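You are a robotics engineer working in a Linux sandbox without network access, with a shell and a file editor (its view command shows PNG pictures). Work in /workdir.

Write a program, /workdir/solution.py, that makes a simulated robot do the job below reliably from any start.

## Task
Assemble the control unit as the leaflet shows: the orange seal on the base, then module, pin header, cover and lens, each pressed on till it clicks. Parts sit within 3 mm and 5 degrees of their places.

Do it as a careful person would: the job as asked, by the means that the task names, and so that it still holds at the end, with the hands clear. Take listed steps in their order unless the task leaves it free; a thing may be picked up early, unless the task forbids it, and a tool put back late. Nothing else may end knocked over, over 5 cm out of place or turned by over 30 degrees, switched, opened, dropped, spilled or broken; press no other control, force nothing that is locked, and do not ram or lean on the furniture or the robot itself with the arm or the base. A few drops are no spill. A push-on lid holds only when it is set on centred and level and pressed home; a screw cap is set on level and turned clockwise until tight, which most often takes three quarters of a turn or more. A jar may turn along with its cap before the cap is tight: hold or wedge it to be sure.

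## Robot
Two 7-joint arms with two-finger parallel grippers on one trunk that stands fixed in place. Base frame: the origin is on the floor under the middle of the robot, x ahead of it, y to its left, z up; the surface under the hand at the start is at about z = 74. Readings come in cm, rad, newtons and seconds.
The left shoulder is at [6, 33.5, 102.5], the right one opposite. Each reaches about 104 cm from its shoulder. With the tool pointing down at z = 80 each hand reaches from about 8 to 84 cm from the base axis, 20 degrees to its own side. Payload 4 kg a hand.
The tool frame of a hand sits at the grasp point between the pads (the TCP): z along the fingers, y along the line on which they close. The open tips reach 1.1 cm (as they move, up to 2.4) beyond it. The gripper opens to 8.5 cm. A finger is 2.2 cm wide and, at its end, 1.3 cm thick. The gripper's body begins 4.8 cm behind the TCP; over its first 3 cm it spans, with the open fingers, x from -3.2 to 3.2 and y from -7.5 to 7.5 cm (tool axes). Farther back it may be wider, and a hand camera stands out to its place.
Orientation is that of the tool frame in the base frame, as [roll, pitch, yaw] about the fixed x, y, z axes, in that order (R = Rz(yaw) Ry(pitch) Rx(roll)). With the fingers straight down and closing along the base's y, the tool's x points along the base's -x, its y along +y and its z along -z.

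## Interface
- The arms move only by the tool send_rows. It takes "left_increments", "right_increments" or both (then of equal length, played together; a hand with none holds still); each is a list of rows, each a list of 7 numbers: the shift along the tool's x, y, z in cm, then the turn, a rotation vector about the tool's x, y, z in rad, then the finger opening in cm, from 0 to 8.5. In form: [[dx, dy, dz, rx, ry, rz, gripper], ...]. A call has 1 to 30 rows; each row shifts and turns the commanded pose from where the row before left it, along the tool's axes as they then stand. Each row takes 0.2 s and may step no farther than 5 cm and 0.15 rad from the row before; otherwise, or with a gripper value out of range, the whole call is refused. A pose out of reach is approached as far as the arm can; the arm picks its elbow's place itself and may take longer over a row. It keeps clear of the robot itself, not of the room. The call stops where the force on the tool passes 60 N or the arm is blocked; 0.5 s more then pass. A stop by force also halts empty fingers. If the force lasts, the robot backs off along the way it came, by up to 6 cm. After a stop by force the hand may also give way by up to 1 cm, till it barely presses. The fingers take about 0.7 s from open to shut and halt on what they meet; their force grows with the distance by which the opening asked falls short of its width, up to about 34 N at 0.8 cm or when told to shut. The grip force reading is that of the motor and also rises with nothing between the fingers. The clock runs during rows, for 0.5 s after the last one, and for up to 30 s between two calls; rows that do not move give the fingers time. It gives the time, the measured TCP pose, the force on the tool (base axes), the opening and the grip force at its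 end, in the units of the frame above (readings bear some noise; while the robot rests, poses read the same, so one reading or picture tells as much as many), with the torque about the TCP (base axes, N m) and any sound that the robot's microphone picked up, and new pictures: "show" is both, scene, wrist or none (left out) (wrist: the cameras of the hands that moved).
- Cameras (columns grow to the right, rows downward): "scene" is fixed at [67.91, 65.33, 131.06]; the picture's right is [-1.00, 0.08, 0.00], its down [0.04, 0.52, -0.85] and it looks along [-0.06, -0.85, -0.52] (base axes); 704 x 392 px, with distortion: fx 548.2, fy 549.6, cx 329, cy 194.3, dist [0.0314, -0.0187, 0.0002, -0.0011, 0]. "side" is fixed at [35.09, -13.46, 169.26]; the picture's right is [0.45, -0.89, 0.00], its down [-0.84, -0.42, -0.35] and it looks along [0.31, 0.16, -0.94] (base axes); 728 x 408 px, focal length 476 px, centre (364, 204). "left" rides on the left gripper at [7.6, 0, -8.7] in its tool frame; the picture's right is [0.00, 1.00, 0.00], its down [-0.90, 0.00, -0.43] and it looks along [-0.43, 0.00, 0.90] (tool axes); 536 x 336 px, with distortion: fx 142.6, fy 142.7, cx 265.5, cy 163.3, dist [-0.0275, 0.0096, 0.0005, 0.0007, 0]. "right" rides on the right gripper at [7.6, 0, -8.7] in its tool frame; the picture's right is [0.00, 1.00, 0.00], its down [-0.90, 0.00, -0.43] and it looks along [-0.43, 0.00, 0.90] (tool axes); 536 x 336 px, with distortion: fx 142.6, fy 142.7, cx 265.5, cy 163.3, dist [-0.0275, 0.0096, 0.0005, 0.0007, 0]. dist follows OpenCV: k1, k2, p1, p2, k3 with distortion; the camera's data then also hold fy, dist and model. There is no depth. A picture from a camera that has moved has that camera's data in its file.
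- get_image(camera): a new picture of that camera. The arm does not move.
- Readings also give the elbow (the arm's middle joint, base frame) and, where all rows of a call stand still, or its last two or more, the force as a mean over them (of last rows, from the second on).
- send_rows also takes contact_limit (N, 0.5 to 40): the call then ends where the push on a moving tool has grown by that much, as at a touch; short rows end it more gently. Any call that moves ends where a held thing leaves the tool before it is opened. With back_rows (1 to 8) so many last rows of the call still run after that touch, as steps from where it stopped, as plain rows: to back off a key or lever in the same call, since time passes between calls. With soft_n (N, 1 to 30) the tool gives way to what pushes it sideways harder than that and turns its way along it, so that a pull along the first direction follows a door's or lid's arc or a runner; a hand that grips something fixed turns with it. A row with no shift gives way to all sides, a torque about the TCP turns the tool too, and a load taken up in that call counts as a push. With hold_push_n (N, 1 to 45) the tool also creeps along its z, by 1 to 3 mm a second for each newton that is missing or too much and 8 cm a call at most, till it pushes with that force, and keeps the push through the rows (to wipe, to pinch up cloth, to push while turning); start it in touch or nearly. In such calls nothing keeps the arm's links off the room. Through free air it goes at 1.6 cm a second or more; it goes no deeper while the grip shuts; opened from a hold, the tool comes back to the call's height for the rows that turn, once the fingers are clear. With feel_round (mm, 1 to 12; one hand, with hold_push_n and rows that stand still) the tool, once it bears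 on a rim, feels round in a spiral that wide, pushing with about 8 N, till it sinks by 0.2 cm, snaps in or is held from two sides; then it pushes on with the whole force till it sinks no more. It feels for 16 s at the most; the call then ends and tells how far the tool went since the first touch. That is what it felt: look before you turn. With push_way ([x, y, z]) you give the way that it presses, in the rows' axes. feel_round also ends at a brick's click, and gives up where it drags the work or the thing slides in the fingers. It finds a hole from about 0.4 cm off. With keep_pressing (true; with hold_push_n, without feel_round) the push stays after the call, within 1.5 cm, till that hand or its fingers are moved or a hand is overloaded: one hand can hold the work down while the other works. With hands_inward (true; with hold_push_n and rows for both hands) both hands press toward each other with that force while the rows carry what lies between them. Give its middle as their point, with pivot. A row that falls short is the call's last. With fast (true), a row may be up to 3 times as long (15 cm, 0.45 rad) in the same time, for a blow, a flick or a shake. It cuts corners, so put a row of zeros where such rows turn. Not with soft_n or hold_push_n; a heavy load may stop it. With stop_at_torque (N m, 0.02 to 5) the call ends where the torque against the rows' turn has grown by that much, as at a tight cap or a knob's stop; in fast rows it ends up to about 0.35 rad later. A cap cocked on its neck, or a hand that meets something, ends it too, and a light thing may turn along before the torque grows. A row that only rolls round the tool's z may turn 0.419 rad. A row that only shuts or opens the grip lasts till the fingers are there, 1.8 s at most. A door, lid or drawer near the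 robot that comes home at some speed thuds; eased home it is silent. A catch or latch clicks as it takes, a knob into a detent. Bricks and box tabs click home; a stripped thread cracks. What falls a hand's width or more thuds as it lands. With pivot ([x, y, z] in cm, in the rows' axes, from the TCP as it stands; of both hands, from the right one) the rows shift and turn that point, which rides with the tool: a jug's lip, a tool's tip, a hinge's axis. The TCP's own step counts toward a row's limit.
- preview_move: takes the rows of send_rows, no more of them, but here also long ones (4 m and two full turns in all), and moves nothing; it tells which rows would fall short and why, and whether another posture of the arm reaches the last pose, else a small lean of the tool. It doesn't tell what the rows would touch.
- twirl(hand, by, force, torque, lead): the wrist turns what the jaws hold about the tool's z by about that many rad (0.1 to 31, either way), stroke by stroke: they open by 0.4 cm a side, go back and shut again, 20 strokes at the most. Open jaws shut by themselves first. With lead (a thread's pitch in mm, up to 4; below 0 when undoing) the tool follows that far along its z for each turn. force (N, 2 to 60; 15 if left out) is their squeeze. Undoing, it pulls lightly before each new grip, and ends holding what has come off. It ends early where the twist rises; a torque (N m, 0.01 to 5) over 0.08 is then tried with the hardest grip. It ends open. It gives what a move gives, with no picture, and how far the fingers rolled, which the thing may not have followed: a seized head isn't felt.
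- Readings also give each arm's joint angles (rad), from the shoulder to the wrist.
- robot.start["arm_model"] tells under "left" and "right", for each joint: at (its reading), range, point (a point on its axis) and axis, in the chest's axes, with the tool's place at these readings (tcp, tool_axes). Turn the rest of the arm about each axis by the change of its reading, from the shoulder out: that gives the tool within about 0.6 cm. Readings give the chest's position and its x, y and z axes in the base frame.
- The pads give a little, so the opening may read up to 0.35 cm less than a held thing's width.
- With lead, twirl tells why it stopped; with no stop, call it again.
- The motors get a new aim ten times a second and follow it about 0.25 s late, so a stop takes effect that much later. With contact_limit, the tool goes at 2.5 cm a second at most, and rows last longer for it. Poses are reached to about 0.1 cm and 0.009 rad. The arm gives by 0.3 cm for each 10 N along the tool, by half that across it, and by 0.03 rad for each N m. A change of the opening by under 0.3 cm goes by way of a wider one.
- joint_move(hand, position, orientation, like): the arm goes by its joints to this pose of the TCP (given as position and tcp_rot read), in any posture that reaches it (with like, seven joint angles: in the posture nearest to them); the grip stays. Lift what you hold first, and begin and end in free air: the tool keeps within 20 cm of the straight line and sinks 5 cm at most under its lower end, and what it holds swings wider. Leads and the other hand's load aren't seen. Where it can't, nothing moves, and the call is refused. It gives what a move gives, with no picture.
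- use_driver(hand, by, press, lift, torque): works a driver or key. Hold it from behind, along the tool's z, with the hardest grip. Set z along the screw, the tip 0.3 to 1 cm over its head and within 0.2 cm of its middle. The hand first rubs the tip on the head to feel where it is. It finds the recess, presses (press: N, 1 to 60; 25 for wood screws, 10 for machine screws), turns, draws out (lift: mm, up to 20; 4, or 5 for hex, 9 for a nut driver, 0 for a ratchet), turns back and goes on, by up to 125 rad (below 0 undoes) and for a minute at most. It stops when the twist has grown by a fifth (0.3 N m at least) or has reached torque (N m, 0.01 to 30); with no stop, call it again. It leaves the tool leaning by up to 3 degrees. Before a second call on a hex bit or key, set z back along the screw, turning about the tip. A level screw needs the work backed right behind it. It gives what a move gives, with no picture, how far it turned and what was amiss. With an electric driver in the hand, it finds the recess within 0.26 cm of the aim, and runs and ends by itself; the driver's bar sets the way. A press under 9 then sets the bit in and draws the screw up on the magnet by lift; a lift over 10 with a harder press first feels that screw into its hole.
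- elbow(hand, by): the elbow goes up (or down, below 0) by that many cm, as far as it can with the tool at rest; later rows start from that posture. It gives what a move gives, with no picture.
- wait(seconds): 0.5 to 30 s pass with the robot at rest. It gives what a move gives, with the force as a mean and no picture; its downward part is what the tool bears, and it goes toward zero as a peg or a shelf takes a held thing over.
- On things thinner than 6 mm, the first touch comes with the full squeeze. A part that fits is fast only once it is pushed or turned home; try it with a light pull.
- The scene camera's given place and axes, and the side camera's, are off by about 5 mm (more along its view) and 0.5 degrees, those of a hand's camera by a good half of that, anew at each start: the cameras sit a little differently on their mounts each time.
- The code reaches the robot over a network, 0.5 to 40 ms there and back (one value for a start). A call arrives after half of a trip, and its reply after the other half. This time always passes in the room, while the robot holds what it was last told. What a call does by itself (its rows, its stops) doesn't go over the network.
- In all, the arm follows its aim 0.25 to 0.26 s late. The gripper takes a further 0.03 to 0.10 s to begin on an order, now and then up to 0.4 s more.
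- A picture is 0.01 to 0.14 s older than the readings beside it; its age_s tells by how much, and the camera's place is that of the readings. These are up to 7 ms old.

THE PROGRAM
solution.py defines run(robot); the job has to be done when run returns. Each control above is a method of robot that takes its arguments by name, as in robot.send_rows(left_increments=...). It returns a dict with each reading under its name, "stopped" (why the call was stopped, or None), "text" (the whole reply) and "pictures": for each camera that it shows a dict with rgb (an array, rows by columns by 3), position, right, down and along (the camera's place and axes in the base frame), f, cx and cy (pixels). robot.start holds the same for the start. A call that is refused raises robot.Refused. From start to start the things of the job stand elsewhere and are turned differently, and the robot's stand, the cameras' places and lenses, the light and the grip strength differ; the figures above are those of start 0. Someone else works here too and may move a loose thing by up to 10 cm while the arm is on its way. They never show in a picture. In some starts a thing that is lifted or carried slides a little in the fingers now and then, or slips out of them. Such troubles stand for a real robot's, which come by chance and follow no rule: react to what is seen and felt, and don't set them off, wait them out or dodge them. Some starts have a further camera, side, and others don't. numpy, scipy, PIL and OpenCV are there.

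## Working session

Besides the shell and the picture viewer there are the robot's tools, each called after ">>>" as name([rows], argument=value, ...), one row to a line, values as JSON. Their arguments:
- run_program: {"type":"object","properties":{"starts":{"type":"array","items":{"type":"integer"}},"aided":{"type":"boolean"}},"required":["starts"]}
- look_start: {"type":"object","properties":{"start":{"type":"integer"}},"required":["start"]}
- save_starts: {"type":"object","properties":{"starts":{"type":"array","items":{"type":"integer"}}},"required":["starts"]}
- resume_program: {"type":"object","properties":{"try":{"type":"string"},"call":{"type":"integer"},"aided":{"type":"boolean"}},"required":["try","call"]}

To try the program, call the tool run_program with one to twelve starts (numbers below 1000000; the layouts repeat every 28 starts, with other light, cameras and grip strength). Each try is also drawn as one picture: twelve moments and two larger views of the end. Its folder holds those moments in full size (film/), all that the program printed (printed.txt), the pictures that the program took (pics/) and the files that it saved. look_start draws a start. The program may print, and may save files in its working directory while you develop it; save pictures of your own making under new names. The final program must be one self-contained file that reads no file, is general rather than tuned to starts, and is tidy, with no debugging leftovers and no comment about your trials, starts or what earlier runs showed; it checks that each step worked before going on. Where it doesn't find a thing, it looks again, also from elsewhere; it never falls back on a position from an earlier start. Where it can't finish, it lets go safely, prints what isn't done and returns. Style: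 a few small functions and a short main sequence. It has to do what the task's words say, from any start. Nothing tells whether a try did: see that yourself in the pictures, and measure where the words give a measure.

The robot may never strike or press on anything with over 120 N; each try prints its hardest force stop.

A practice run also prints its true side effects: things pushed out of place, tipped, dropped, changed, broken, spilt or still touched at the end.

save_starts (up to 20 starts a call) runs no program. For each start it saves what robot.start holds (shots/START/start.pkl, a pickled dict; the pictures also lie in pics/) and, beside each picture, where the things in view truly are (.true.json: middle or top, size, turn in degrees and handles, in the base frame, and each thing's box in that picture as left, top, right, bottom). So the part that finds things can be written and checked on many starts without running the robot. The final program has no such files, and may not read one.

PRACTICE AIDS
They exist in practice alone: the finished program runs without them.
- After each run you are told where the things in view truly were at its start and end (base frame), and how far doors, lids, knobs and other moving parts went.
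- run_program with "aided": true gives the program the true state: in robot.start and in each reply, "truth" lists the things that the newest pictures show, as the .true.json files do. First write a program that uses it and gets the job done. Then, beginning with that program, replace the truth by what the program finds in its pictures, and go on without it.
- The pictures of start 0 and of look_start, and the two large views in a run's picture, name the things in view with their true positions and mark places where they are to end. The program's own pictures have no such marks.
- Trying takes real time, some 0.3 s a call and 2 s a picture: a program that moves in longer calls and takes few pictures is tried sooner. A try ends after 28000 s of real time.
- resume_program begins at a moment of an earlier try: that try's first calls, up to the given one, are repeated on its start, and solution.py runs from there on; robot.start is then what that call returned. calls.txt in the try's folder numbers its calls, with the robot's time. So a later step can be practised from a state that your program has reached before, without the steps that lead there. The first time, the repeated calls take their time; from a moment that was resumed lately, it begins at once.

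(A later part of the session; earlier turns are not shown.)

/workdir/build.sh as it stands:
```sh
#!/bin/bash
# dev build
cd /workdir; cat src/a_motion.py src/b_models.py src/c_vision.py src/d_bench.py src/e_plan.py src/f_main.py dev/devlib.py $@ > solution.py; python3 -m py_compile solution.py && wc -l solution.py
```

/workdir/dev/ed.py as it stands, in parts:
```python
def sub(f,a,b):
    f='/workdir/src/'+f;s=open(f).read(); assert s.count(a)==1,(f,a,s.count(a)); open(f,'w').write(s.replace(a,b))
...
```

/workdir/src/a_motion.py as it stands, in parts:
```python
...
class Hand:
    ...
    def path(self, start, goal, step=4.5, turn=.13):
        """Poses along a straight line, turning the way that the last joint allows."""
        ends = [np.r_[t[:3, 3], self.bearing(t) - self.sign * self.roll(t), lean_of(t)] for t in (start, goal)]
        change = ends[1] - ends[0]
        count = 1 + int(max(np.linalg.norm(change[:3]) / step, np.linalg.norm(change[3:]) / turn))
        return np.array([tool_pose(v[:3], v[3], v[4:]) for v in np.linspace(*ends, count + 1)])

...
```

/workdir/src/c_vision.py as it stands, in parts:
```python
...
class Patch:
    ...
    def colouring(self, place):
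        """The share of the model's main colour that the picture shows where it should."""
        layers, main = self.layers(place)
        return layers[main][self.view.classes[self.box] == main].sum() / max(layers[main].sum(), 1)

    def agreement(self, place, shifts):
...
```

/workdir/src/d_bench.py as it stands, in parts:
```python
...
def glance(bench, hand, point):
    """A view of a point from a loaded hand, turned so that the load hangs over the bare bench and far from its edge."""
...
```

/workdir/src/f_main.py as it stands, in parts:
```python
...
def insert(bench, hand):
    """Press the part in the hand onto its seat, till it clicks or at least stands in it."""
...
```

```bash
cd /workdir && cat src/d_bench.py src/e_plan.py
```

```text
# ---------------------------------------------------------------- finding things

CLEAR = 5.5                 # height above the bench at which hands and parts travel
SLIDE = .8                  # how far a part may have slid down the fingers
ENOUGH = .3                 # share of a picture's detail that a model must explain
SURVEY = ((57, 18, -2.9), (66, 10, 0), (62, 9, 1.4))    # x, y and heading of the left hand; the right one mirrors them
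NEARBY = np.mgrid[-3:3.01:.15, -3:3.01:.15, 0:3.6:.5].reshape(3, -1).T      # shifts at which a model is tried
CLOSE = np.mgrid[-.6:.61:.1, -.6:.61:.1, -.6:.61:.2].reshape(3, -1).T


class Bench:
    """The hands, and what they have found out about the bench and the things on it."""

    def __init__(self, robot):
        self.hands = [Hand(robot, side) for side in ("left", "right")]
        self.height = BENCH_HEIGHT
        self.overview = []                              # the views of the last survey
        self.room = np.zeros(GRID.shape[:2])            # from each cell to the next thing or edge
        self.beyond = np.zeros(GRID.shape[:2])          # how far each cell lies beyond the usable bench, or within (< 0)
        self.points = {}                                # where each thing was last seen or let go
        self.base, self.base_views = None, []
        self.fitted = []
        self.caution = 1                                # grows while the fingers keep meeting things

    @property
    def clicks(self):
        return sum(hand.clicks for hand in self.hands)

    def nearest(self, point):
        return self.hands[int(point[1] < 0)]

    def overhang(self, points):
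        """How far each point reaches into the space of the leaflet, which leans back from its foot."""
        depth = self.beyond[cells(points)] * (points[..., 0] > 65)
        return excess(depth, .45 * excess(points[..., 2], self.height))

    def unit(self, *more):
        """The model of the base with the parts that are on it."""
        parts = [*self.fitted, *more]
        hidden = "module" if any(part.name == "cover" for part in parts) else None
        return BASE + [face for part in parts if part.name != hidden for face in shifted(part.model, part.seat)]


def travel(bench, hand, goal):
    """Go to a pose, or as near as keeps the hand and its load above all things and clear of the leaflet."""
    outline = hand_outline(hand.opening, hand.opening)
    if hand.task:
        load = apply(np.linalg.inv(hand.task.hold), corners(hand.task.part.model))
        outline = np.r_[outline, load, load + SLIDE * UP]

    def clearing(tools):
        points = apply(tools, outline)
        lift = excess(bench.height + CLEAR, points[..., 2].min())
        return pose((-bench.overhang(points + lift * UP).max(), 0, lift))

    goal = clearing(goal) @ goal
    for attempt in range(4):
        if attempt == 2 or attempt == 0 and hand.flipped and not hand.task:
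            hand.unwind(bench.height + 20)
        start = raised(hand.tool, clearing(hand.tool)[2, 3])
        detour = clearing(hand.path(start, goal))
        waypoints = [start, detour @ start, detour @ goal, goal] if np.abs(detour[:3, 3]).max() > .3 else [start, goal]
        if hand.move(*waypoints, step=2.5 if hand.task else 4.5) or attempt and distance(hand.tool, goal) < 3:
            return
    raise Setback(f"the {hand.side} hand does not get to {goal[:3, 3].round()}")


def call_up(bench, hand):
    """Park the other hand."""
    for other in bench.hands:
        if other is not hand and distance(other.tool, other.home) > 3:
            travel(bench, other, other.home)


def look(bench, hand, tool):
    call_up(bench, hand)
    travel(bench, hand, tool)
    return hand_view(hand)


def survey(bench):
    """Look the whole bench over with both hands."""
    bench.overview = [look(bench, hand, tool_pose((x, y * hand.sign, bench.height + 20), heading * hand.sign))
                      for hand in bench.hands for x, y, heading in SURVEY]
    bare = top_view(bench.overview, bench.height).evidence[BENCH] > 0
    outside = beyond_bench(bare)
    bench.room, bench.beyond = distance_to(~bare), distance_to(~outside) - distance_to(outside)


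def free_spots(bench, radius):
    """Points on the bench with that much room round them, nearest to the middle of both arms' reach first."""
    points = GRID[bench.room > min(radius, bench.room.max() - .5)] + bench.height * UP
    for taken in bench.points.values():
        gaps = np.linalg.norm(points - taken, axis=1)
        points = points[gaps >= min(radius + 4, gaps.max())]
    return points[np.argsort(np.linalg.norm(points[:, :2] - (58, 0), axis=1))]


def feel_height(bench):
    """Touch the bench with closed fingers where it is bare."""
    for _ in range(3):
        point = free_spots(bench, 6)[0]
        hand = bench.nearest(point)
        touch = hand.facing(point, 2, fingertip(0) * UP)
        view = look(bench, hand, touch)
        if np.nanmean(view.sample(view.classes == BENCH, GRID[:17, :17] - GRID[8, 8] + point)) > .97:
            break
        survey(bench)
    hand.set_grip(0)
    if hand.move(raised(touch, 1.2), step=1, contact_limit=TOUCH):
        hand.move(raised(touch, -1.2), step=.1, contact_limit=TOUCH)
    height = apply(hand.tool, hand_outline(0, 0))[:, 2].min()
    log('felt', hand.side, point, '%.3f' % height, hand.force, np.degrees(lean_of(hand.tool)))  # DEV
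    if abs(height - bench.height) < 1:
        bench.height = height
    travel(bench, hand, hand.tool)
    hand.set_grip(WIDE)


def spot(bench, model, views, wrong):
    """The point on the bench at which views from afar seem to show a model, other than the wrong ones."""
    top = top_view(views, bench.height + .65 * corners(model)[:, 2].max())
    top.evidence[:, bench.beyond > 0] = -1
    points = GRID[(bench.beyond < 0) & (np.abs(GRID[..., 1]) < 50)]
    for point in wrong:
        points = points[np.linalg.norm(points[:, :2] - point[:2], axis=1) > 2.5]
    places = resting(model, GRID[100, 200] + bench.height * UP, (0, 0, 0))
    return middle_of(model, search(model, [top], places, points - GRID[100, 200])[0])


def lay(bench, part, place):
    """A fitted place made to rest on the bench, where it nearly does."""
    for turn in part.turns:
        up = (place @ np.linalg.inv(pose(turn=turn)))[:3, 2]
        if up[2] > np.cos(.04):
            place = turned(part.model, place, np.cross(up, UP))
    gap = apply(place, corners(part.model))[:, 2].min() - bench.height
    return raised(place, -gap) if gap < .2 else place


def as_usual(part, model, views, point):
    """Beliefs about a part that lies near a point in one of its usual ways."""
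    flat = part is HOUSING
    beliefs = []
    for turn in part.turns:
        upright = turn == part.turns[0]
        headings = np.radians(np.arange(0, 360 / (part.symmetry if upright else 1), 15))
        places = search(model, views, resting(model, point, turn, headings), NEARBY[NEARBY[:, 2] == 0] if flat else NEARBY)
        places = places[:3 if upright else 1] + ([turned(model, places[0], np.pi * UP)] if len(headings) > 12 else [])
        tilt = part.tilt if upright else .1
        beliefs += [Belief(model, place, (2, 2, .005 if flat else 1, tilt, tilt, .3)) for place in places]
    return beliefs


def as_fallen(part, views, point):
    """Beliefs about a part that may lean on something in any way."""
    model = part.model
    turns = [tilt * np.array([np.cos(way), np.sin(way), 0]) for tilt in np.arange(.4, part.tumble, .45)
             for way in np.linspace(0, 2 * np.pi / part.symmetry, 1 + int(12 * np.sin(tilt) / part.symmetry), endpoint=False)]
    places = [place for turn in turns for place in resting(model, point, turn, np.radians(np.arange(0, 360, 24)))]
    places = search(model, views, places, NEARBY[NEARBY[:, 2] < 2])[:8]
    for step in (.2, .1, .1):
        nudges = step * np.r_[np.zeros((1, 3)), np.eye(3), -np.eye(3)]
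        places = [search(model, views, [turned(model, place, nudge) for nudge in nudges], CLOSE)[0] for place in places]
    return [Belief(model, place, (2, 2, 1, .3, .3, .3)) for place in places]


def measure(bench, part, models, views, point, calibrate):
    """The place of a part that close views show near a point, and the share of each view that it explains."""
    point = np.r_[point[:2], bench.height]
    beliefs = [belief for model in models for belief in as_usual(part, model, views, point)]
    place, shares = best_fit(beliefs, views, calibrate)
    if part is not HOUSING and np.median(shares) < 2.2 * ENOUGH:
        return best_fit([Belief(part.model, place, beliefs[0].doubt), *as_fallen(part, views, point)], views)
    return place, shares


def look_round(bench, hand, point, twist=0):
    """Close views of a point from three sides."""
    rolls = np.array([-1.3, .55, 2.4])[::1 if hand.roll(hand.tool) < MID_ROLL else -1] + twist
    return [look(bench, hand, hand.facing(point, roll, 6.5 * UP)) for roll in rolls]


def glance(bench, hand, point):
    """A view of a point from a loaded hand, turned so that the load hangs over the bare bench and far from its edge."""
    wanted = hand.roll(hand.task.goal @ hand.task.hold)
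    rolls = np.r_[wanted, -1.8:3:.3]
    tools = np.array([hand.facing(point, roll, np.array([7, 0, 9])) for roll in rolls])
    below = cells(tools[:, :3, 3])
    cost = np.abs(rolls - wanted) + excess(bench.beyond[below], -9) + .3 * excess(4, bench.room[below])
    return [look(bench, hand, tools[cost.argmin()])]


def locate(bench, part, models, hand=None, calibrate=False):
    """Find a thing and measure its place from close by. Gives the place and the views."""
    holding, wrong = hand and hand.task, []
    point = bench.points.get(part.name)
    if point is None:
        point = spot(bench, models[0], bench.overview, wrong)
    for attempt in range(3 if holding else 9):
        viewer = hand or bench.nearest(point)
        views = glance(bench, viewer, point) if holding else look_round(bench, viewer, point, .2 * (attempt % 3))
        if calibrate:
            viewer.mount = np.eye(4)
        place, shares = measure(bench, part, models, views, point, calibrate)
        report(bench, 'locate', part, place, shares, views)  # DEV
        if (shares.min() - .15 if calibrate else np.median(shares)) > ENOUGH:
            bench.points[part.name] = middle_of(part.model, place)
            return lay(bench, part, place), views
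        if attempt % 3 == 1 and not holding:
            survey(bench)
        elif attempt:
            wrong = wrong[-1:] + [point]
        point = spot(bench, models[0], views if attempt == 0 or holding else bench.overview, wrong)
    raise (Setback if holding else Lost)(f"the {part.name} is not to be seen")


def locate_unit(bench, hand=None, maybe=None, calibrate=False):
    """Measure the base's place; one more part may be on it by now."""
    models = [bench.unit()] + ([bench.unit(maybe)] if maybe else [])
    bench.base, views = locate(bench, HOUSING, models, hand, calibrate)
    bench.base_views = views if len(views) > 1 else bench.base_views


# ---------------------------------------------------------------- choosing a grasp

LEANS = np.radians([0, 6, -6, 12, -12, 18, -18, 25, -25, 33, -33, 42, -42, 52, -52, 62, -62, 70, -70, 80, -80])
TALLEST = np.array([0, 3.1, 1.35, 2, 3.1, 4.7, 3])     # what each colour can reach above the bench
PLAY = 1.1                  # how much wider than the part the fingers come down
DETOUR = 2.5                # the cost of setting a part down on the way
HOPELESS = 20               # the cost from which a plan is not tried


@dataclass
class Plan:
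    part: Part
    hand: Hand
    grip: Grip
    place: np.ndarray       # where the part lies
    pick: np.ndarray        # the tool in the part's frame as it takes hold
    hold: np.ndarray        # the same once the part is in the fingers
    goal: np.ndarray        # where the part is to go
    direct: bool            # onto the unit, or else to a better place on the bench
    taken: bool = False     # whether the fingers got hold of the part


def holds(grip, direct):
    """Tool poses in the part's frame, with a cost for each; those for the direct way leave room at the seat."""
    face = np.stack(np.meshgrid(np.linspace(-.5, .5, 45) * grip.length, 0, np.linspace(*grip.heights, 12)), -1).reshape(-1, 3)
    reach = max(grip.length / 2 - 1.2, .6)
    found = []
    for lean, along, lift in itertools.product(LEANS, np.linspace(-reach, reach, 7), (-.3, 0, .3, .7)[direct:]):
        floors = grip.floors or ((1.1, grip.heights[0] + .06),)
        tip = max(height + min(1.1 * abs(np.sin(lean)), (half + along * np.sign(lean)) * abs(np.tan(lean)) if half < 1 else 9)
                  for half, height in floors)
        pad = tool_pose((along, 0, tip + lift), 0, (0, lean, 0))
        x, _, z = apply(np.linalg.inv(pad), face).T
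        touching = face[(np.abs(x) < 1.05) & (z < 0) & (z > -3.7)]
        if len(touching):
            tool = grip.frame @ pad @ pose((0, 0, -fingertip(grip.width)))
            offset = abs(touching[:, 0].mean()) + .2 * abs(along) + np.hypot(*grip.frame[:2, 3])
            found += [(tool @ pose(turn=flip * UP), len(touching), offset, abs(lean)) for flip in (0, np.pi)]
    tools, area, offset, lean = map(np.array, zip(*found))
    cost = 4 * (1 - area / area.max()) ** 2 + .25 * offset + lean * (.7 + .5 * lean)
    return tools[cost < 4], cost[cost < 4]


def unit_height(bench, points):
    """How high the unit stands at each point, NaN beside it."""
    local = apply(np.linalg.inv(bench.base), points)[..., :2]
    heights = np.full(local.shape[:-1], np.nan)
    over = (np.abs(local) < corners(BASE).max(axis=0)[:2]).all(axis=-1)
    near, tops = local[over], 0
    for _, _, top, (contour, *_) in bench.unit():
        if np.ptp(contour[:, 2]) == 0:
            tops = np.maximum(tops, top * ((near >= contour.min(axis=0)[:2]) & (near <= contour.max(axis=0)[:2])).all(axis=-1))
    heights[over] = tops
    return heights


def hindrance(bench, points, views):
    """How deep each set of points lies in things; views show where low places are free."""
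    height = points[..., 2] - bench.height
    low = height < CLEAR - .7
    ceiling = np.full(low.sum(), CLEAR - .7)
    for view in views:
        ceiling = np.fmin(ceiling, view.sample(TALLEST[view.classes], points[low]))
    unit = unit_height(bench, points[low])
    depth = 20 * excess(-height, 0) + 2 * bench.overhang(points)
    depth[low] += np.minimum(excess(np.where(np.isnan(unit), ceiling, unit), height[low]), .5)
    return depth.sum(axis=-1)


def pose_costs(bench, hand, grip, tools, views):
    """The cost of having the hand at these poses, and of rising from them."""
    cost = np.maximum(hand.strain(tools), hand.strain(raised(tools, CLEAR)))
    possible = np.isfinite(cost)
    points = apply(tools[possible], hand_outline(grip.width, grip.width + PLAY))
    cost[possible] += bench.caution * hindrance(bench, points, views)
    return cost


def plans(bench, part, place, views, goals, direct, tried):
    """(cost, plan) for the best ways to bring a part to one of the goals, which are (pose, cost)."""
    found = []
    sways = np.array([pose(turn=(angle, 0, 0)) for angle in ((0,) if direct else (0, .09, -.09, .18, -.18))])
    for hand, grip in itertools.product(bench.hands, part.grips):
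        if direct and not grip.floors:
            continue
        tools, cost = holds(grip, direct)
        if place[2, 2] < .2 and not direct:
            tools, cost = np.r_[tools, grip.overturn @ tools], np.r_[cost, cost]
        picks = (part.alike(np.eye(4))[:, None, None] @ tools @ sways[:, None]).reshape(-1, *tools.shape)
        taking = pose_costs(bench, hand, grip, place @ picks, views)
        taking += np.tile(np.abs(sways[:, 1, 2]) * (6 + 20 * (np.ptp(grip.heights) < .8)), part.symmetry)[:, None]
        for plan in tried:
            taking += .5 * (np.abs(place @ picks - plan.place @ plan.pick).max(axis=(-1, -2)) < .5)
        cost = cost + taking.min(axis=0)
        good = np.flatnonzero(cost < bench.caution * HOPELESS / 2)
        giving = np.array([pose_costs(bench, hand, grip, goal @ tools[good], bench.base_views if direct else bench.overview) + extra
                           for goal, extra in goals])
        ranking = sorted(zip(cost[good] + giving.min(axis=0), good, giving.argmin(axis=0)))
        found += [(total, Plan(part, hand, grip, place, picks[taking[:, i].argmin(), i], tools[i], goals[goal][0], direct))
                  for total, i, goal in ranking[:8] if total < bench.caution * HOPELESS]
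    return found


def rests(bench, part):
    """Poses on the free bench for a part, with a cost that is least when it stands as it would on the unit."""
    point = free_spots(bench, np.abs(corners(part.model)[:, :2]).max() + 2.5)[0]
    angles = np.arange(-6, 6) * np.pi / 6
    headings = np.arctan2(bench.base[1, 0], bench.base[0, 0]) + angles
    return [(place, DETOUR + 2 * np.linalg.norm(turn) + .2 * abs(angle))
            for turn in part.turns for place, angle in zip(resting(part.model, point, turn, headings), angles)]


def choose(bench, part, place, views, tried):
    """The best plan that the arm can follow. A part that may have landed upside down unseen is first laid on its side."""
    taken = [plan for plan in tried if plan.taken]
    relayed = bool(taken) and not taken[-1].direct
    doubtful = part.two_faced and bool(taken) and not relayed and place[2, 2] > .8
    seats = [(seat, 0) for seat in part.alike(bench.base @ pose(part.seat))]
    options = [] if doubtful else plans(bench, part, place, views, seats, True, tried)
    if min((cost for cost, _ in options), default=np.inf) > DETOUR + 1 + 5 * relayed:
        survey(bench)
        goals = [(rest, cost) for rest, cost in rests(bench, part) if not doubtful or rest[2, 2] < .5]
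        options += plans(bench, part, place, views, goals, False, tried)
    for cost, plan in sorted(options, key=lambda option: option[0]):
        pick, put = place @ plan.pick, plan.goal @ plan.hold
        call_up(bench, plan.hand)
        if plan.hand.reaches(raised(pick, CLEAR), pick, raised(pick, CLEAR), raised(put, CLEAR), put):
            report_plan(cost, plan, place)  # DEV
            return plan
    raise Setback(f"no hand can take the {part.name} as it lies")
```

```bash
cd /workdir && cat src/f_main.py dev/devlib.py dev/x7.py dev/ed.py dev/h.sh dev/brief.py
```

```text
# ---------------------------------------------------------------- assembling

BACK = pose((0, 0, -2.5))   # the last stretch of the way to a part runs along the fingers
FIRM = 9                    # newtons that press a part home
SQUEEZE = .55               # how much less than a part's width the fingers are asked for
ATTEMPTS = 24               # for all parts together


def reach_down(hand, grasp, opening):
    """Bring the open fingers round a part; if they meet something, draw them back and give False."""
    hand.set_grip(opening)
    for goal, step in ((grasp @ BACK, .6), (grasp @ pose((0, 0, -.6)), .3), (grasp, .15)):
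        if not hand.move(goal, step=step, contact_limit=TOUCH) and distance(hand.tool, goal) > .2:
            hand.move(hand.tool @ BACK, step=.6)
            return False
        hand.settle(goal)
    return True


def take(bench, plan, views):
    """Look at a part once more from just above it, and close the fingers on it."""
    hand, part = plan.hand, plan.part
    if views[0].hand is not hand:
        views = look_round(bench, hand, middle_of(part.model, plan.place))
    views = [*views, look(bench, hand, plan.place @ plan.pick @ BACK)]
    place, shares = best_fit([Belief(part.model, plan.place, (.2, .2, .2, .03, .03, .05))], views)
    report(bench, 'hover', part, place, shares, views)  # DEV
    if shares[-1] < ENOUGH / 2:
        raise Setback(f"the {part.name} is no longer where it was")
    grasp = lay(bench, part, place) @ plan.pick
    if not any(reach_down(hand, grasp, plan.grip.width + play) for play in (PLAY, PLAY / 2)):
        bench.caution += 2
        raise Setback(f"something is in the way to the {part.name}")
    hand.set_grip(plan.grip.width - SQUEEZE)
    log('  took %.2f' % hand.opening, between(grasp, hand.tool)[0], hand.force, hand.reply[hand.side + '_gripper_force'])  # DEV
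    if abs(hand.opening - plan.grip.width) > .3:
        raise Setback(f"the fingers missed the {part.name}")
    plan.hold = plan.hold @ pose(between(grasp, hand.tool)[0] * (1, 0, 1))
    hand.task, plan.taken, bench.caution = plan, True, 1
    hand.move(raised(hand.tool, 1.5), step=.5)


def push(hand, goal, force):
    """Go down to a pose, and beyond it, till there is a click or the push is that firm. Gives the height that is left."""
    hand.stay(2)
    idle, clicks = hand.force[2], hand.clicks
    for level in np.arange(hand.tool[2, 3] - goal[2, 3] - .29, -1, -.29):
        missing = force - (hand.force[2] - idle)
        if missing < 2 or hand.clicks != clicks or not hand.move(raised(goal, level), step=.1, contact_limit=min(missing, force)):
            break
    log('  pushed', between(goal, hand.tool)[0], '%.1f' % (hand.force[2] - idle), hand.clicks, hand.reply['stopped'])  # DEV
    return hand.tool[2, 3] - goal[2, 3]


def circle_down(hand, goal):
    """Come down in a narrowing spiral, so that the seal slips over the collar of the base."""
    turns = np.linspace(0, 1, 28)
    offsets = np.c_[.42 * (1 - turns) * np.cos(21 * turns), .42 * (1 - turns) * np.sin(21 * turns), .8 - .45 * turns]
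    hand.move(raised(goal, .8), step=.2, contact_limit=TOUCH)
    hand.move(*[pose(offset) @ goal for offset in offsets], contact_limit=2 * FIRM)


def insert(bench, hand):
    """Press the part in the hand onto its seat, till it clicks or at least stands in it."""
    plan, clicks = hand.task, hand.clicks
    part, hover = plan.part, plan.part.entry + .8
    for near in (.25, .45, .7):
        locate_unit(bench, hand)
        plan.goal = min(part.alike(bench.base @ pose(part.seat)), key=lambda seat: np.linalg.norm(between(seat, plan.goal)[1]))
        goal = plan.goal @ plan.hold
        travel(bench, hand, goal)
        hand.move(raised(goal, hover), step=.6, contact_limit=TOUCH)
        hand.settle(raised(goal, hover))
        peek(bench, hand)  # DEV
        if not part.clicks:
            circle_down(hand, goal)
        left = push(hand, goal, FIRM if part.clicks else TOUCH)
        if hand.clicks > clicks or hand.clicks == clicks and abs(left) < near:
            return
        hand.move(raised(hand.tool, hover), step=.5)
        if hand.clicks < clicks:
            raise Setback("a part has come loose")
    raise Setback(f"the {part.name} does not go home")


def set_down(bench, hand):
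    """Stand the part in the hand on the bench."""
    goal = hand.task.goal @ hand.task.hold
    travel(bench, hand, goal)
    if hand.move(raised(goal, 1), step=.6, contact_limit=TOUCH):
        push(hand, goal, 3)


def let_go(bench, hand):
    """Open the fingers a little, draw them out and rise."""
    if hand.task:
        bench.points[hand.task.part.name] = middle_of(hand.task.part.model, hand.tool @ np.linalg.inv(hand.task.hold))
    hand.task = None
    if hand.grip < WIDE:
        if hand.grip < hand.opening - .3:
            hand.set_grip(hand.opening + PLAY)
        hand.move(hand.tool @ BACK, step=.6)
        travel(bench, hand, hand.tool)
        hand.set_grip(WIDE)


def put_away(bench, hand):
    """Free a hand after a setback, setting down what it still holds."""
    if hand.holding:
        plan = hand.task
        plan.goal, _ = min(rests(bench, plan.part), key=lambda rest: rest[1] + pose_costs(
            bench, hand, plan.grip, (rest[0] @ plan.hold)[None], bench.overview)[0])
        with suppress(Setback):
            set_down(bench, hand)
    with suppress(Setback):
        let_go(bench, hand)


def sits(bench, part):
    """Whether the part is seen at its seat; one that has yet to click may stand a little proud."""
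    locate_unit(bench, maybe=part)
    seat = bench.base @ pose(part.seat)
    place, shares = best_fit([Belief(part.model, seat, (.3, .3, .3, part.tilt / 3, part.tilt / 3, .1))], bench.base_views)
    shift, turn = np.linalg.norm(between(seat, place), axis=1) / (3 if part.clicks else 1)
    report(bench, 'sits', part, place, shares, bench.base_views, seat)  # DEV
    return np.median(shares) > ENOUGH and shift < .2 and turn < .04


def press(bench, part):
    """Press with closed fingers on a part that stands in its seat."""
    top = apply(bench.base @ pose(part.seat), corners(part.model)[:, 2].max() * UP[None])[0]
    hand = bench.nearest(top)
    tool = hand.facing(top, 1.5, fingertip(0) * UP)
    call_up(bench, hand)
    travel(bench, hand, raised(tool, 3))
    hand.set_grip(0)
    hand.move(raised(tool, 1), step=.6, contact_limit=TOUCH)
    hand.settle(raised(tool, 1))
    push(hand, tool, FIRM + 4)
    hand.move(raised(tool, 3), step=.6)
    hand.set_grip(WIDE)


def clicked(bench, parts):
    """Whether as many clicks stand as these parts should give."""
    return bench.clicks >= sum(part.clicks for part in parts)


def is_home(bench, part):
    """Whether a part is heard or seen to be home. While a click is missing, the parts that lie open are pressed."""
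    parts = [*bench.fitted, part]
    if part.clicks and clicked(bench, parts):
        return True
    if not sits(bench, part):
        return False
    for i, other in reversed(list(enumerate(parts))):
        if not clicked(bench, parts) and all(abs(later.seat[0] - other.seat[0]) > 2 for later in parts[i + 1:]):
            press(bench, other)
    return clicked(bench, parts)


def bring(bench, part, tried):
    """Take a part and press it onto the unit, or set it down where it can be taken better."""
    place, views = locate(bench, part, [part.model])
    plan = choose(bench, part, place, views, [plan for plan in tried if plan.part is part])
    tried.append(plan)
    take(bench, plan, views)
    (insert if plan.direct else set_down)(bench, plan.hand)
    let_go(bench, plan.hand)


def assemble(bench):
    """Fit the parts in their order, going back to one that has come loose."""
    tried = []
    for _ in range(ATTEMPTS):
        part = PARTS[len(bench.fitted)]
        try:
            bring(bench, part, tried)
        except Setback as setback:
            print(f"Trying again: {setback}.")
            log('SETBACK', setback)  # DEV
            for hand in bench.hands:
                put_away(bench, hand)
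        while not clicked(bench, bench.fitted):
            part = bench.fitted.pop()
        with suppress(Setback):
            if is_home(bench, part):
                bench.fitted.append(part)
        if len(bench.fitted) == len(PARTS):
            return


def run(robot):
    bench = Bench(robot)
    start(bench, robot)  # DEV
    try:
        for hand in bench.hands:
            hand.move(hand.home)
        survey(bench)
        feel_height(bench)
        for hand in bench.hands:
            locate_unit(bench, hand, calibrate=True)
        assemble(bench)
    except (Setback, Lost) as trouble:
        print(f"Stopping: {trouble}.")
    for hand in bench.hands:
        put_away(bench, hand)
        with suppress(Setback):
            travel(bench, hand, hand.home)
    missing = [part.name for part in PARTS[len(bench.fitted):]]
    print(f"Not fitted: {', '.join(missing)}." if missing else "The control unit is assembled.")

# ---- dev only
import pickle, time
np.set_printoptions(precision=2, suppress=True, linewidth=170)
_LOG = open('log.txt', 'w'); _T0 = time.time(); _TRUTH = {}; _PICS = []; _REC = []; _B = []
NAMES = {'base':'housing base','seal':'frame seal','module':'driver module','header':'pin header','cover':'housing cover','lens':'signal lens'}
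HALF = {'base':.74,'seal':.2,'module':.9,'header':1.77,'cover':1.48,'lens':.85}
def log(*a): print(*a, file=_LOG, flush=True)
def things(r):
    t = r.get('truth')
    if isinstance(t, dict): t = t.get('things', t)
    return {x['name']: x for x in t} if t else {}
def start(bench, robot):
    _B.append(bench); _TRUTH.update(things(robot.start))
def note(hand):
    r = hand.reply
    extra = [l for l in r['text'].split('\n') if not l.startswith(('left_', 'right_', 'chest', 'time_s')) and 'joints allow' not in l and l.strip()]
    extra = [l.split('; the commanded')[0].replace('the force on the tool changed by as much as was asked', 'touch') for l in extra]
    if extra: log('    >', hand.side, '%.0fs' % r['time_s'], hand.tool[:3, 3], ' | '.join(extra)[:230])
def seen(hand, reply):
    for n, t in things(reply).items():
        o = _TRUTH.get(n)
        if o and np.linalg.norm(np.subtract(o['centre'], t['centre'])) > .6 and not (hand.task and NAMES[hand.task.part.name] == n):
            log('    moved', n, o['centre'], '->', t['centre'], t['yaw'], t['tilt'])
    _TRUTH.update(things(reply))
    p = dict(reply['pictures'][hand.side]); p['rgb'] = cv2.imencode('.png', p['rgb'])[1]
    _PICS.append(dict(side=hand.side, tool=hand.tool.copy(), pic=p, truth=dict(_TRUTH), opening=hand.opening, grip=hand.grip, q=hand.reply[hand.side + '_joint angles']))
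    return reply
def report(bench, tag, part, place, shares, views, expected=None):
    mid = middle_of(part.model, place); yaw = np.degrees(np.arctan2(place[1, 0], place[0, 0])); tilt = np.degrees(np.arccos(np.clip(place[2, 2], -1, 1)))
    s = '%-7s %-6s %s #%d at %s yaw %.0f tilt %.1f share %s' % (tag, part.name, views[0].hand.side[0], len(_PICS) - 1, mid, yaw, tilt, shares)
    t = _TRUTH.get(NAMES[part.name])
    if t:
        per = 360 / part.symmetry
        s += ' | err %s yaw %.0f true tilt %d' % (apply(place, HALF[part.name] * UP[None])[0] - t['centre'], (yaw - t['yaw'] + per / 2) % per - per / 2, t['tilt'])
    if expected is not None:
        d = between(expected, place); s += ' | vs expected %s %s' % (d[0], np.degrees(d[1]).round(1))
    log(s)
    _REC.append(dict(tag=tag, part=part.name, place=place, shares=shares, last=len(_PICS) - 1, n=len(views), mount=views[0].hand.mount.copy(), expected=expected, fitted=len(bench.fitted), height=bench.height))
def report_plan(cost, plan, place):
    k, g = place @ plan.pick, plan.goal @ plan.hold
    log('PLAN %s cost %.2f %s width %.1f hold %s lean %.0f/%.0f roll %.1f/%.1f direct %s  [%.0fs real]' % (plan.part.name, cost, plan.hand.side, plan.grip.width, plan.hold[:3, 3], np.degrees(np.linalg.norm(lean_of(k))), np.degrees(np.linalg.norm(lean_of(g))), plan.hand.roll(k), plan.hand.roll(g), plan.direct, time.time() - _T0))
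def finish(bench):
    log('END real %.0fs cpu %.0fs sim %.0fs pictures %d' % (time.time() - _T0, time.process_time(), max(h.reply['time_s'] for h in bench.hands), len(_PICS)))
    pickle.dump((_PICS, _REC), open('rec.pkl', 'wb'))
import ctypes, glob as _glob
try: ctypes.CDLL(_glob.glob(np.__path__[0] + '.libs/libscipy_openblas*')[0]).scipy_openblas_set_num_threads64_(1)
except Exception as e: log('blas', e)
cv2.setNumThreads(1)
def wrapped(f):
    def run(robot):
        try: f(robot)
        except Exception:
            import traceback; log(traceback.format_exc()); print('DEV CRASH')
        finally:
            if _B: finish(_B[0])
    return run
run = wrapped(run)
def peek(bench, hand):
    if not _TRUTH: return
    seen(hand, hand.robot.get_image(camera=hand.side)); plan = hand.task
    t, b = _TRUTH[NAMES[plan.part.name]], _TRUTH[NAMES['base']]
    seat = pose(b['centre'], np.radians(b['yaw']) * UP) @ pose(plan.part.seat)
    mine = apply(hand.tool @ np.linalg.inv(plan.hold), HALF[plan.part.name] * UP[None])[0]; per = 360 / plan.part.symmetry
    log('  truly off', apply(np.linalg.inv(seat), np.array([t['centre']]))[0, :2], 'slid %.2f' % (mine[2] - t['centre'][2]), 'tilt', t['tilt'], 'yaw %.0f' % ((t['yaw'] - b['yaw'] + per / 2) % per - per / 2))

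# scenario: lens or header put upside down or against the unit
import os
_START = int(os.getcwd().split('start')[-1]); _RNG = np.random.default_rng(_START); _DONE = set(); ATTEMPTS = 14
OVER = {11, 14, 15, 4}; LENSWALL = {8, 10, 12, 25, 27}
def relay(bench, part, goals, only=None):
    place, views = locate(bench, part, [part.model]); survey(bench)
    grips = part.grips
    if only is not None: part.grips = (grips[only],)
    options = plans(bench, part, place, views, [(g, 0) for g in goals()], False, []); part.grips = grips
    for cost, plan in sorted(options, key=lambda option: option[0]):
        pick, put = place @ plan.pick, plan.goal @ plan.hold
        call_up(bench, plan.hand)
        if plan.hand.reaches(raised(pick, CLEAR), pick, raised(pick, CLEAR), raised(put, CLEAR), put):
            report_plan(cost, plan, place); log('SCENARIO relay', part.name)
            try: take(bench, plan, views); set_down(bench, plan.hand); let_go(bench, plan.hand)
            except Setback as e: log('SETBACK', e); put_away(bench, plan.hand)
            return plan
    log('SCENARIO no plan')
_bring = bring
def bring(bench, part, tried):
    if part.name not in _DONE and part.name == ('lens' if _START in OVER | LENSWALL else 'header'):
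        _DONE.add(part.name); H = np.arange(12) * np.pi / 6
        free = lambda turn: lambda: resting(part.model, free_spots(bench, 5)[0], turn, H)
        plan = relay(bench, part, free((0, QUARTER, 0)))
        if _START in OVER:
            plan = relay(bench, part, free((0, np.pi, 0))) or plan
        else:
            half = np.ptp(corners(part.model)[:, 1]) / 2; h = np.arctan2(bench.base[1, 0], bench.base[0, 0])
            plan = relay(bench, part, lambda: [p for s in (1, -1) for p in resting(part.model, np.r_[apply(bench.base, np.array([[_RNG.uniform(-2, 2), s * (3.1 + half), 0]]))[0, :2], bench.height], (0, QUARTER, 0), [h, h + np.pi])], -1) or plan
        if plan: plan.direct = plan.taken = True; tried.append(plan)
        log('SCENARIO done')
    _bring(bench, part, tried)
def sub(f,a,b):
    f='/workdir/src/'+f;s=open(f).read(); assert s.count(a)==1,(f,a,s.count(a)); open(f,'w').write(s.replace(a,b))
def swap(f,start,end,new):
    f='/workdir/src/'+f;s=open(f).read();a=s.index(start);b=s.index(end,a+1) if end else len(s);open(f,'w').write(s[:a]+new+s[b:])
#!/bin/bash
# h.sh run pattern count: even more compact
dev/g.sh $1 "$2" 4000 | grep -v "^[0-9]*:sits.*share \[\. \. \.\]" | sed -e 's/ share \[[^]]*\]//' -e 's/ | vs expected/ vs/' -e 's/ width / w/' -e 's/ roll [^ ]*//' -e 's/signal \|pin \|housing \|frame \|driver //' | cut -c1-${W:-130} | head -$3
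import sys,re
for run in sys.argv[1:]:
    print('==',run);o=''
    for l in open(f'/workdir/runs/{run}/log.txt'):
        l=re.sub(r'\[ +','[',re.sub(r' +\]',']',re.sub(' +',' ',l.strip())));l=re.sub(r'(?<!\d)(-?)0\.',r'\1.',l)
        if m:=re.match(r'PLAN (\w+) cost (\S+) (\w)\w+ width (\S+) .* lean (\S+) roll \S+ direct (\w)',l):
            if o: print(o)
            o=f"{m[1]} c{m[2]} {m[3]} w{m[4]} L{m[5]}{' RELAY' if m[6]=='F' else ''}"
        elif m:=re.match(r'truly off (\[.*\]) slid (\S+) tilt (\S+) yaw (\S+)',l):
            x,y=map(lambda v:float(v) if v.strip('-.') else 0,m[1][1:-1].split());o+=' | %.0f,%.0f s%.0f t%s y%s'%(x*10,y*10,float(m[2])*10,m[3],m[4])
        elif m:=re.match(r'pushed \[\S+ \S+ (\S+)\]',l): o+=' p%.0f'%(-10*(float(m[1]) if m[1].strip('-.') else 0))
        elif 'snap' in l: o+=' SNAP'
        elif 'thud' in l: o+=' THUD'
        elif 'out of reach' in l or 'blocked' in l: o+=' OOR'
        elif l.startswith('SETBACK'): o+=' <'+l[8:].replace('the ','').replace('has slipped out of fingers','slip')+'>'
        elif m:=re.match(r'sits .* share \[(\S+) (\S+) (\S+)\].*true tilt (\d+) \| vs expected (.*)',l):
            if float(m[2] if m[2].strip('-.') else 0)>.2: o+=f' sits {m[5]}'
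        elif l.startswith('Traceback'): o+=' CRASH'
    print(o.replace('-0,','0,').replace(',-0',',0').replace('s-0','s0').replace('y-0','y0'))
```

```bash
cd /workdir && mkdir -p old/w7 && cp src/*.py old/w7/ && python3 - <<'E'
import sys; sys.path.insert(0,'dev')
from ed import *
sub('c_vision.py','''        """The share of the model's main colour that the picture shows where it should."""
        layers, main = self.layers(place)
        return layers[main][self.view.classes[self.box] == main].sum() / max(layers[main].sum(), 1)
''','''        """The share of the model on which the picture shows the right colour."""
        layers, _ = self.layers(place)
        right = sum(layer[self.view.classes[self.box] == colour].sum() for colour, layer in layers.items())
        return right / max(np.sum(list(layers.values())), 1)
''')
sub('d_bench.py','def glance(bench, hand, point):','def glance(bench, hand, point, attempt):')
sub('d_bench.py','tools[cost.argmin()])]','tools[np.argsort(cost)[3 * attempt]])]')
sub('d_bench.py','glance(bench, viewer, point) if','glance(bench, viewer, point, attempt) if')
E
./build.sh dev/x7.py
```

```text
1310 solution.py
```

>>> run_program(starts=[11,14,15,4,8,10], aided=true)

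```text
start 11: the program ran to its end; ended at 1837 s after 1126 calls; force stops 0; side effects: none; picture: runs/024_start11/film.png
truly, at the start (base frame, cm): housing base middle [61.0, 3.6, 74.7], turned -174.0 degrees; frame seal middle [47.7, 7.1, 74.2], turned 118.0 degrees; driver module middle [46.8, 29.6, 74.8], turned -44.0 degrees; pin header middle [69.2, 39.6, 75.8], turned -53.0 degrees; housing cover middle [59.3, -7.0, 75.5], turned 95.0 degrees; signal lens middle [64.1, 15.5, 74.8], turned -63.0 degrees; seal rest middle [56.5, 28.0, 74.5], turned -90.0 degrees; header stand middle [68.5, 29.0, 74.6], turned -90.0 degrees; lens stand middle [69.5, -9.0, 74.6], turned -90.0 degrees; control unit leaflet middle [88.5, 13.0, 87.3], turned -84.0 degrees
truly, at the end (base frame, cm): housing base middle [60.4, 3.6, 74.7], turned -176.0 degrees; frame seal middle [60.4, 3.6, 74.7], turned 3.0 degrees; driver module middle [61.6, 3.6, 76.0], turned -176.0 degrees; pin header middle [57.7, 3.4, 76.8], turned -177.0 degrees; housing cover middle [60.4, 3.6, 76.4], turned -177.0 degrees; signal lens middle [61.9, 3.6, 78.2], turned 179.0 degrees; seal rest middle [56.5, 28.0, 74.5], turned -90.0 degrees; brass stem middle [68.5, -80.5, 77.3], turned -90.0 degrees; header stand middle [68.5, 29.0, 74.6], turned -90.0 degrees; stem stand middle [65.5, -88.0, 74.9], turned -90.0 degrees
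Trying again: the fingers missed the lens.
Trying again: the fingers missed the lens.
Trying again: the fingers missed the lens.
Trying again: the lens does not go home.
Trying again: the lens does not go home.
The control unit is assembled.

start 14: the program ran to its end; ended at 1604 s after 1039 calls; force stops 0; side effects: none; picture: runs/024_start14/film.png
truly, at the start (base frame, cm): housing base middle [63.0, -12.4, 74.7], turned 151.0 degrees; frame seal middle [60.5, 22.9, 74.2], turned -171.0 degrees; driver module middle [74.3, -13.9, 74.8], turned -116.0 degrees; pin header middle [48.4, -0.1, 75.8], turned -25.0 degrees; housing cover middle [58.1, -32.2, 75.5], turned -143.0 degrees; signal lens middle [57.5, -25.1, 74.8], turned 19.0 degrees; lens stand middle [69.5, -24.0, 74.6], turned -90.0 degrees; seal rest middle [56.5, 13.0, 74.5], turned -90.0 degrees; header stand middle [68.5, 14.0, 74.6], turned -90.0 degrees
truly, at the end (base frame, cm): housing base middle [63.3, -12.8, 74.7], turned 152.0 degrees; frame seal middle [63.2, -12.8, 74.7], turned 152.0 degrees; driver module middle [64.4, -13.3, 76.0], turned 151.0 degrees; pin header middle [60.9, -11.5, 76.8], turned -29.0 degrees; housing cover middle [63.3, -12.8, 76.4], turned 152.0 degrees; signal lens middle [64.6, -13.5, 78.2], turned -171.0 degrees
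Trying again: the lens does not go home.
Trying again: the lens does not go home.
The control unit is assembled.

start 15: the program ran to its end; ended at 1933 s after 1247 calls; force stops 0; side effects: none; picture: runs/024_start15/film.png
truly, at the start (base frame, cm): housing base middle [57.3, -5.2, 74.7], turned 135.0 degrees; frame seal middle [48.6, 18.2, 74.2], turned -151.0 degrees; driver module middle [69.7, 19.8, 75.3], turned -13.0 degrees; pin header middle [60.2, 30.6, 75.8], turned -127.0 degrees; housing cover middle [60.5, 10.9, 75.5], turned -123.0 degrees; signal lens middle [57.3, -15.2, 74.8], turned 164.0 degrees; seal rest middle [56.5, 23.0, 74.5], turned -90.0 degrees; header stand middle [72.7, 19.3, 74.6], turned -95.0 degrees; lens stand middle [69.5, -14.0, 74.6], turned -90.0 degrees
truly, at the end (base frame, cm): housing base middle [57.6, -5.1, 74.7], turned 133.0 degrees; frame seal middle [57.7, -5.2, 74.7], turned 133.0 degrees; driver module middle [58.5, -6.0, 76.0], turned 133.0 degrees; pin header middle [55.8, -3.2, 76.8], turned 133.0 degrees; housing cover middle [57.6, -5.1, 76.4], turned 133.0 degrees; signal lens middle [58.6, 4.3, 74.8], turned -148.0 degrees; seal rest middle [56.5, 23.0, 74.5], turned -90.0 degrees; brass stem middle [68.5, -85.5, 77.3], turned -90.0 degrees
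Trying again: the cover has slipped out of the fingers.
Trying again: the lens does not go home.
Trying again: the lens does not go home.
Trying again: the lens does not go home.
Trying again: the lens has slipped out of the fingers.
Trying again: the lens does not go home.
Trying again: the lens has slipped out of the fingers.
Not fitted: lens.

start 4: the program ran to its end; ended at 779 s after 504 calls; force stops 0; side effects: none; picture: runs/024_start4/film.png
truly, at the start (base frame, cm): housing base middle [71.0, -6.4, 74.7], turned -118.0 degrees; frame seal middle [57.7, 26.0, 74.2], turned -121.0 degrees; driver module middle [72.2, 5.0, 75.3], turned -10.0 degrees; pin header middle [58.2, -1.5, 75.8], turned 111.0 degrees; housing cover middle [54.5, -28.5, 75.5], turned -47.0 degrees; signal lens middle [57.8, -17.1, 74.8], turned -1.0 degrees; seal rest middle [56.5, 8.0, 74.5], turned -90.0 degrees; lens stand middle [69.5, -29.0, 74.6], turned -90.0 degrees; header stand middle [68.5, 9.0, 74.6], turned -90.0 degrees
truly, at the end (base frame, cm): housing base middle [70.6, -6.4, 74.7], turned -119.0 degrees; frame seal middle [70.6, -6.4, 74.7], turned -119.0 degrees; driver module middle [71.2, -5.3, 76.0], turned -120.0 degrees; pin header middle [69.3, -8.7, 76.8], turned 62.0 degrees; housing cover middle [70.6, -6.4, 76.4], turned -119.0 degrees; signal lens middle [71.3, -5.1, 78.2], turned 33.0 degrees; lens stand middle [69.5, -29.0, 74.6], turned -90.0 degrees
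The control unit is assembled.

start 8: the program ran to its end; ended at 1191 s after 734 calls; force stops 0; side effects: none; picture: runs/024_start8/film.png
truly, at the start (base frame, cm): housing base middle [58.6, -24.5, 74.7], turned 10.0 degrees; frame seal middle [60.3, 13.6, 75.1], turned -36.0 degrees; driver module middle [61.3, 28.8, 74.8], turned -139.0 degrees; pin header middle [60.9, -7.8, 75.8], turned -112.0 degrees; housing cover middle [67.5, -5.4, 75.5], turned -99.0 degrees; signal lens middle [74.2, -3.9, 74.8], turned 152.0 degrees; seal rest middle [56.6, 14.5, 74.5], turned -92.0 degrees; header stand middle [73.5, 14.0, 74.6], turned -90.0 degrees; lens stand middle [74.5, -24.0, 74.6], turned -90.0 degrees
truly, at the end (base frame, cm): housing base middle [53.8, -27.8, 74.7], turned 6.0 degrees; frame seal middle [53.8, -27.9, 74.7], turned 6.0 degrees; driver module middle [52.6, -27.9, 76.0], turned 6.0 degrees; pin header middle [56.5, -27.5, 76.8], turned -174.0 degrees; housing cover middle [53.8, -27.8, 76.4], turned 6.0 degrees; signal lens middle [52.3, -28.0, 78.2], turned 100.0 degrees
Trying again: the cover has slipped out of the fingers.
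Trying again: something is in the way to the lens.
Trying again: something is in the way to the lens.
The control unit is assembled.

start 10: the program ran to its end; ended at 864 s after 553 calls; force stops 0; side effects: none; picture: runs/024_start10/film.png
truly, at the start (base frame, cm): housing base middle [66.5, -1.0, 74.7], turned 166.0 degrees; frame seal middle [53.0, -8.9, 74.2], turned -48.0 degrees; driver module middle [61.7, 28.5, 74.8], turned -174.0 degrees; pin header middle [58.9, 21.3, 75.8], turned 171.0 degrees; housing cover middle [55.8, -24.2, 75.5], turned 168.0 degrees; signal lens middle [61.8, -35.7, 74.8], turned 137.0 degrees; lens stand middle [69.5, -24.0, 74.6], turned -90.0 degrees; seal rest middle [56.5, 13.0, 74.5], turned -90.0 degrees; header stand middle [68.5, 14.0, 74.6], turned -90.0 degrees
truly, at the end (base frame, cm): housing base middle [66.5, -0.9, 74.7], turned 167.0 degrees; frame seal middle [66.6, -0.9, 74.7], turned -14.0 degrees; driver module middle [67.7, -1.1, 76.0], turned 167.0 degrees; pin header middle [63.9, -0.2, 76.8], turned 167.0 degrees; housing cover middle [66.5, -0.9, 76.4], turned 167.0 degrees; signal lens middle [68.0, -1.2, 78.2], turned 17.0 degrees
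The control unit is assembled.
```

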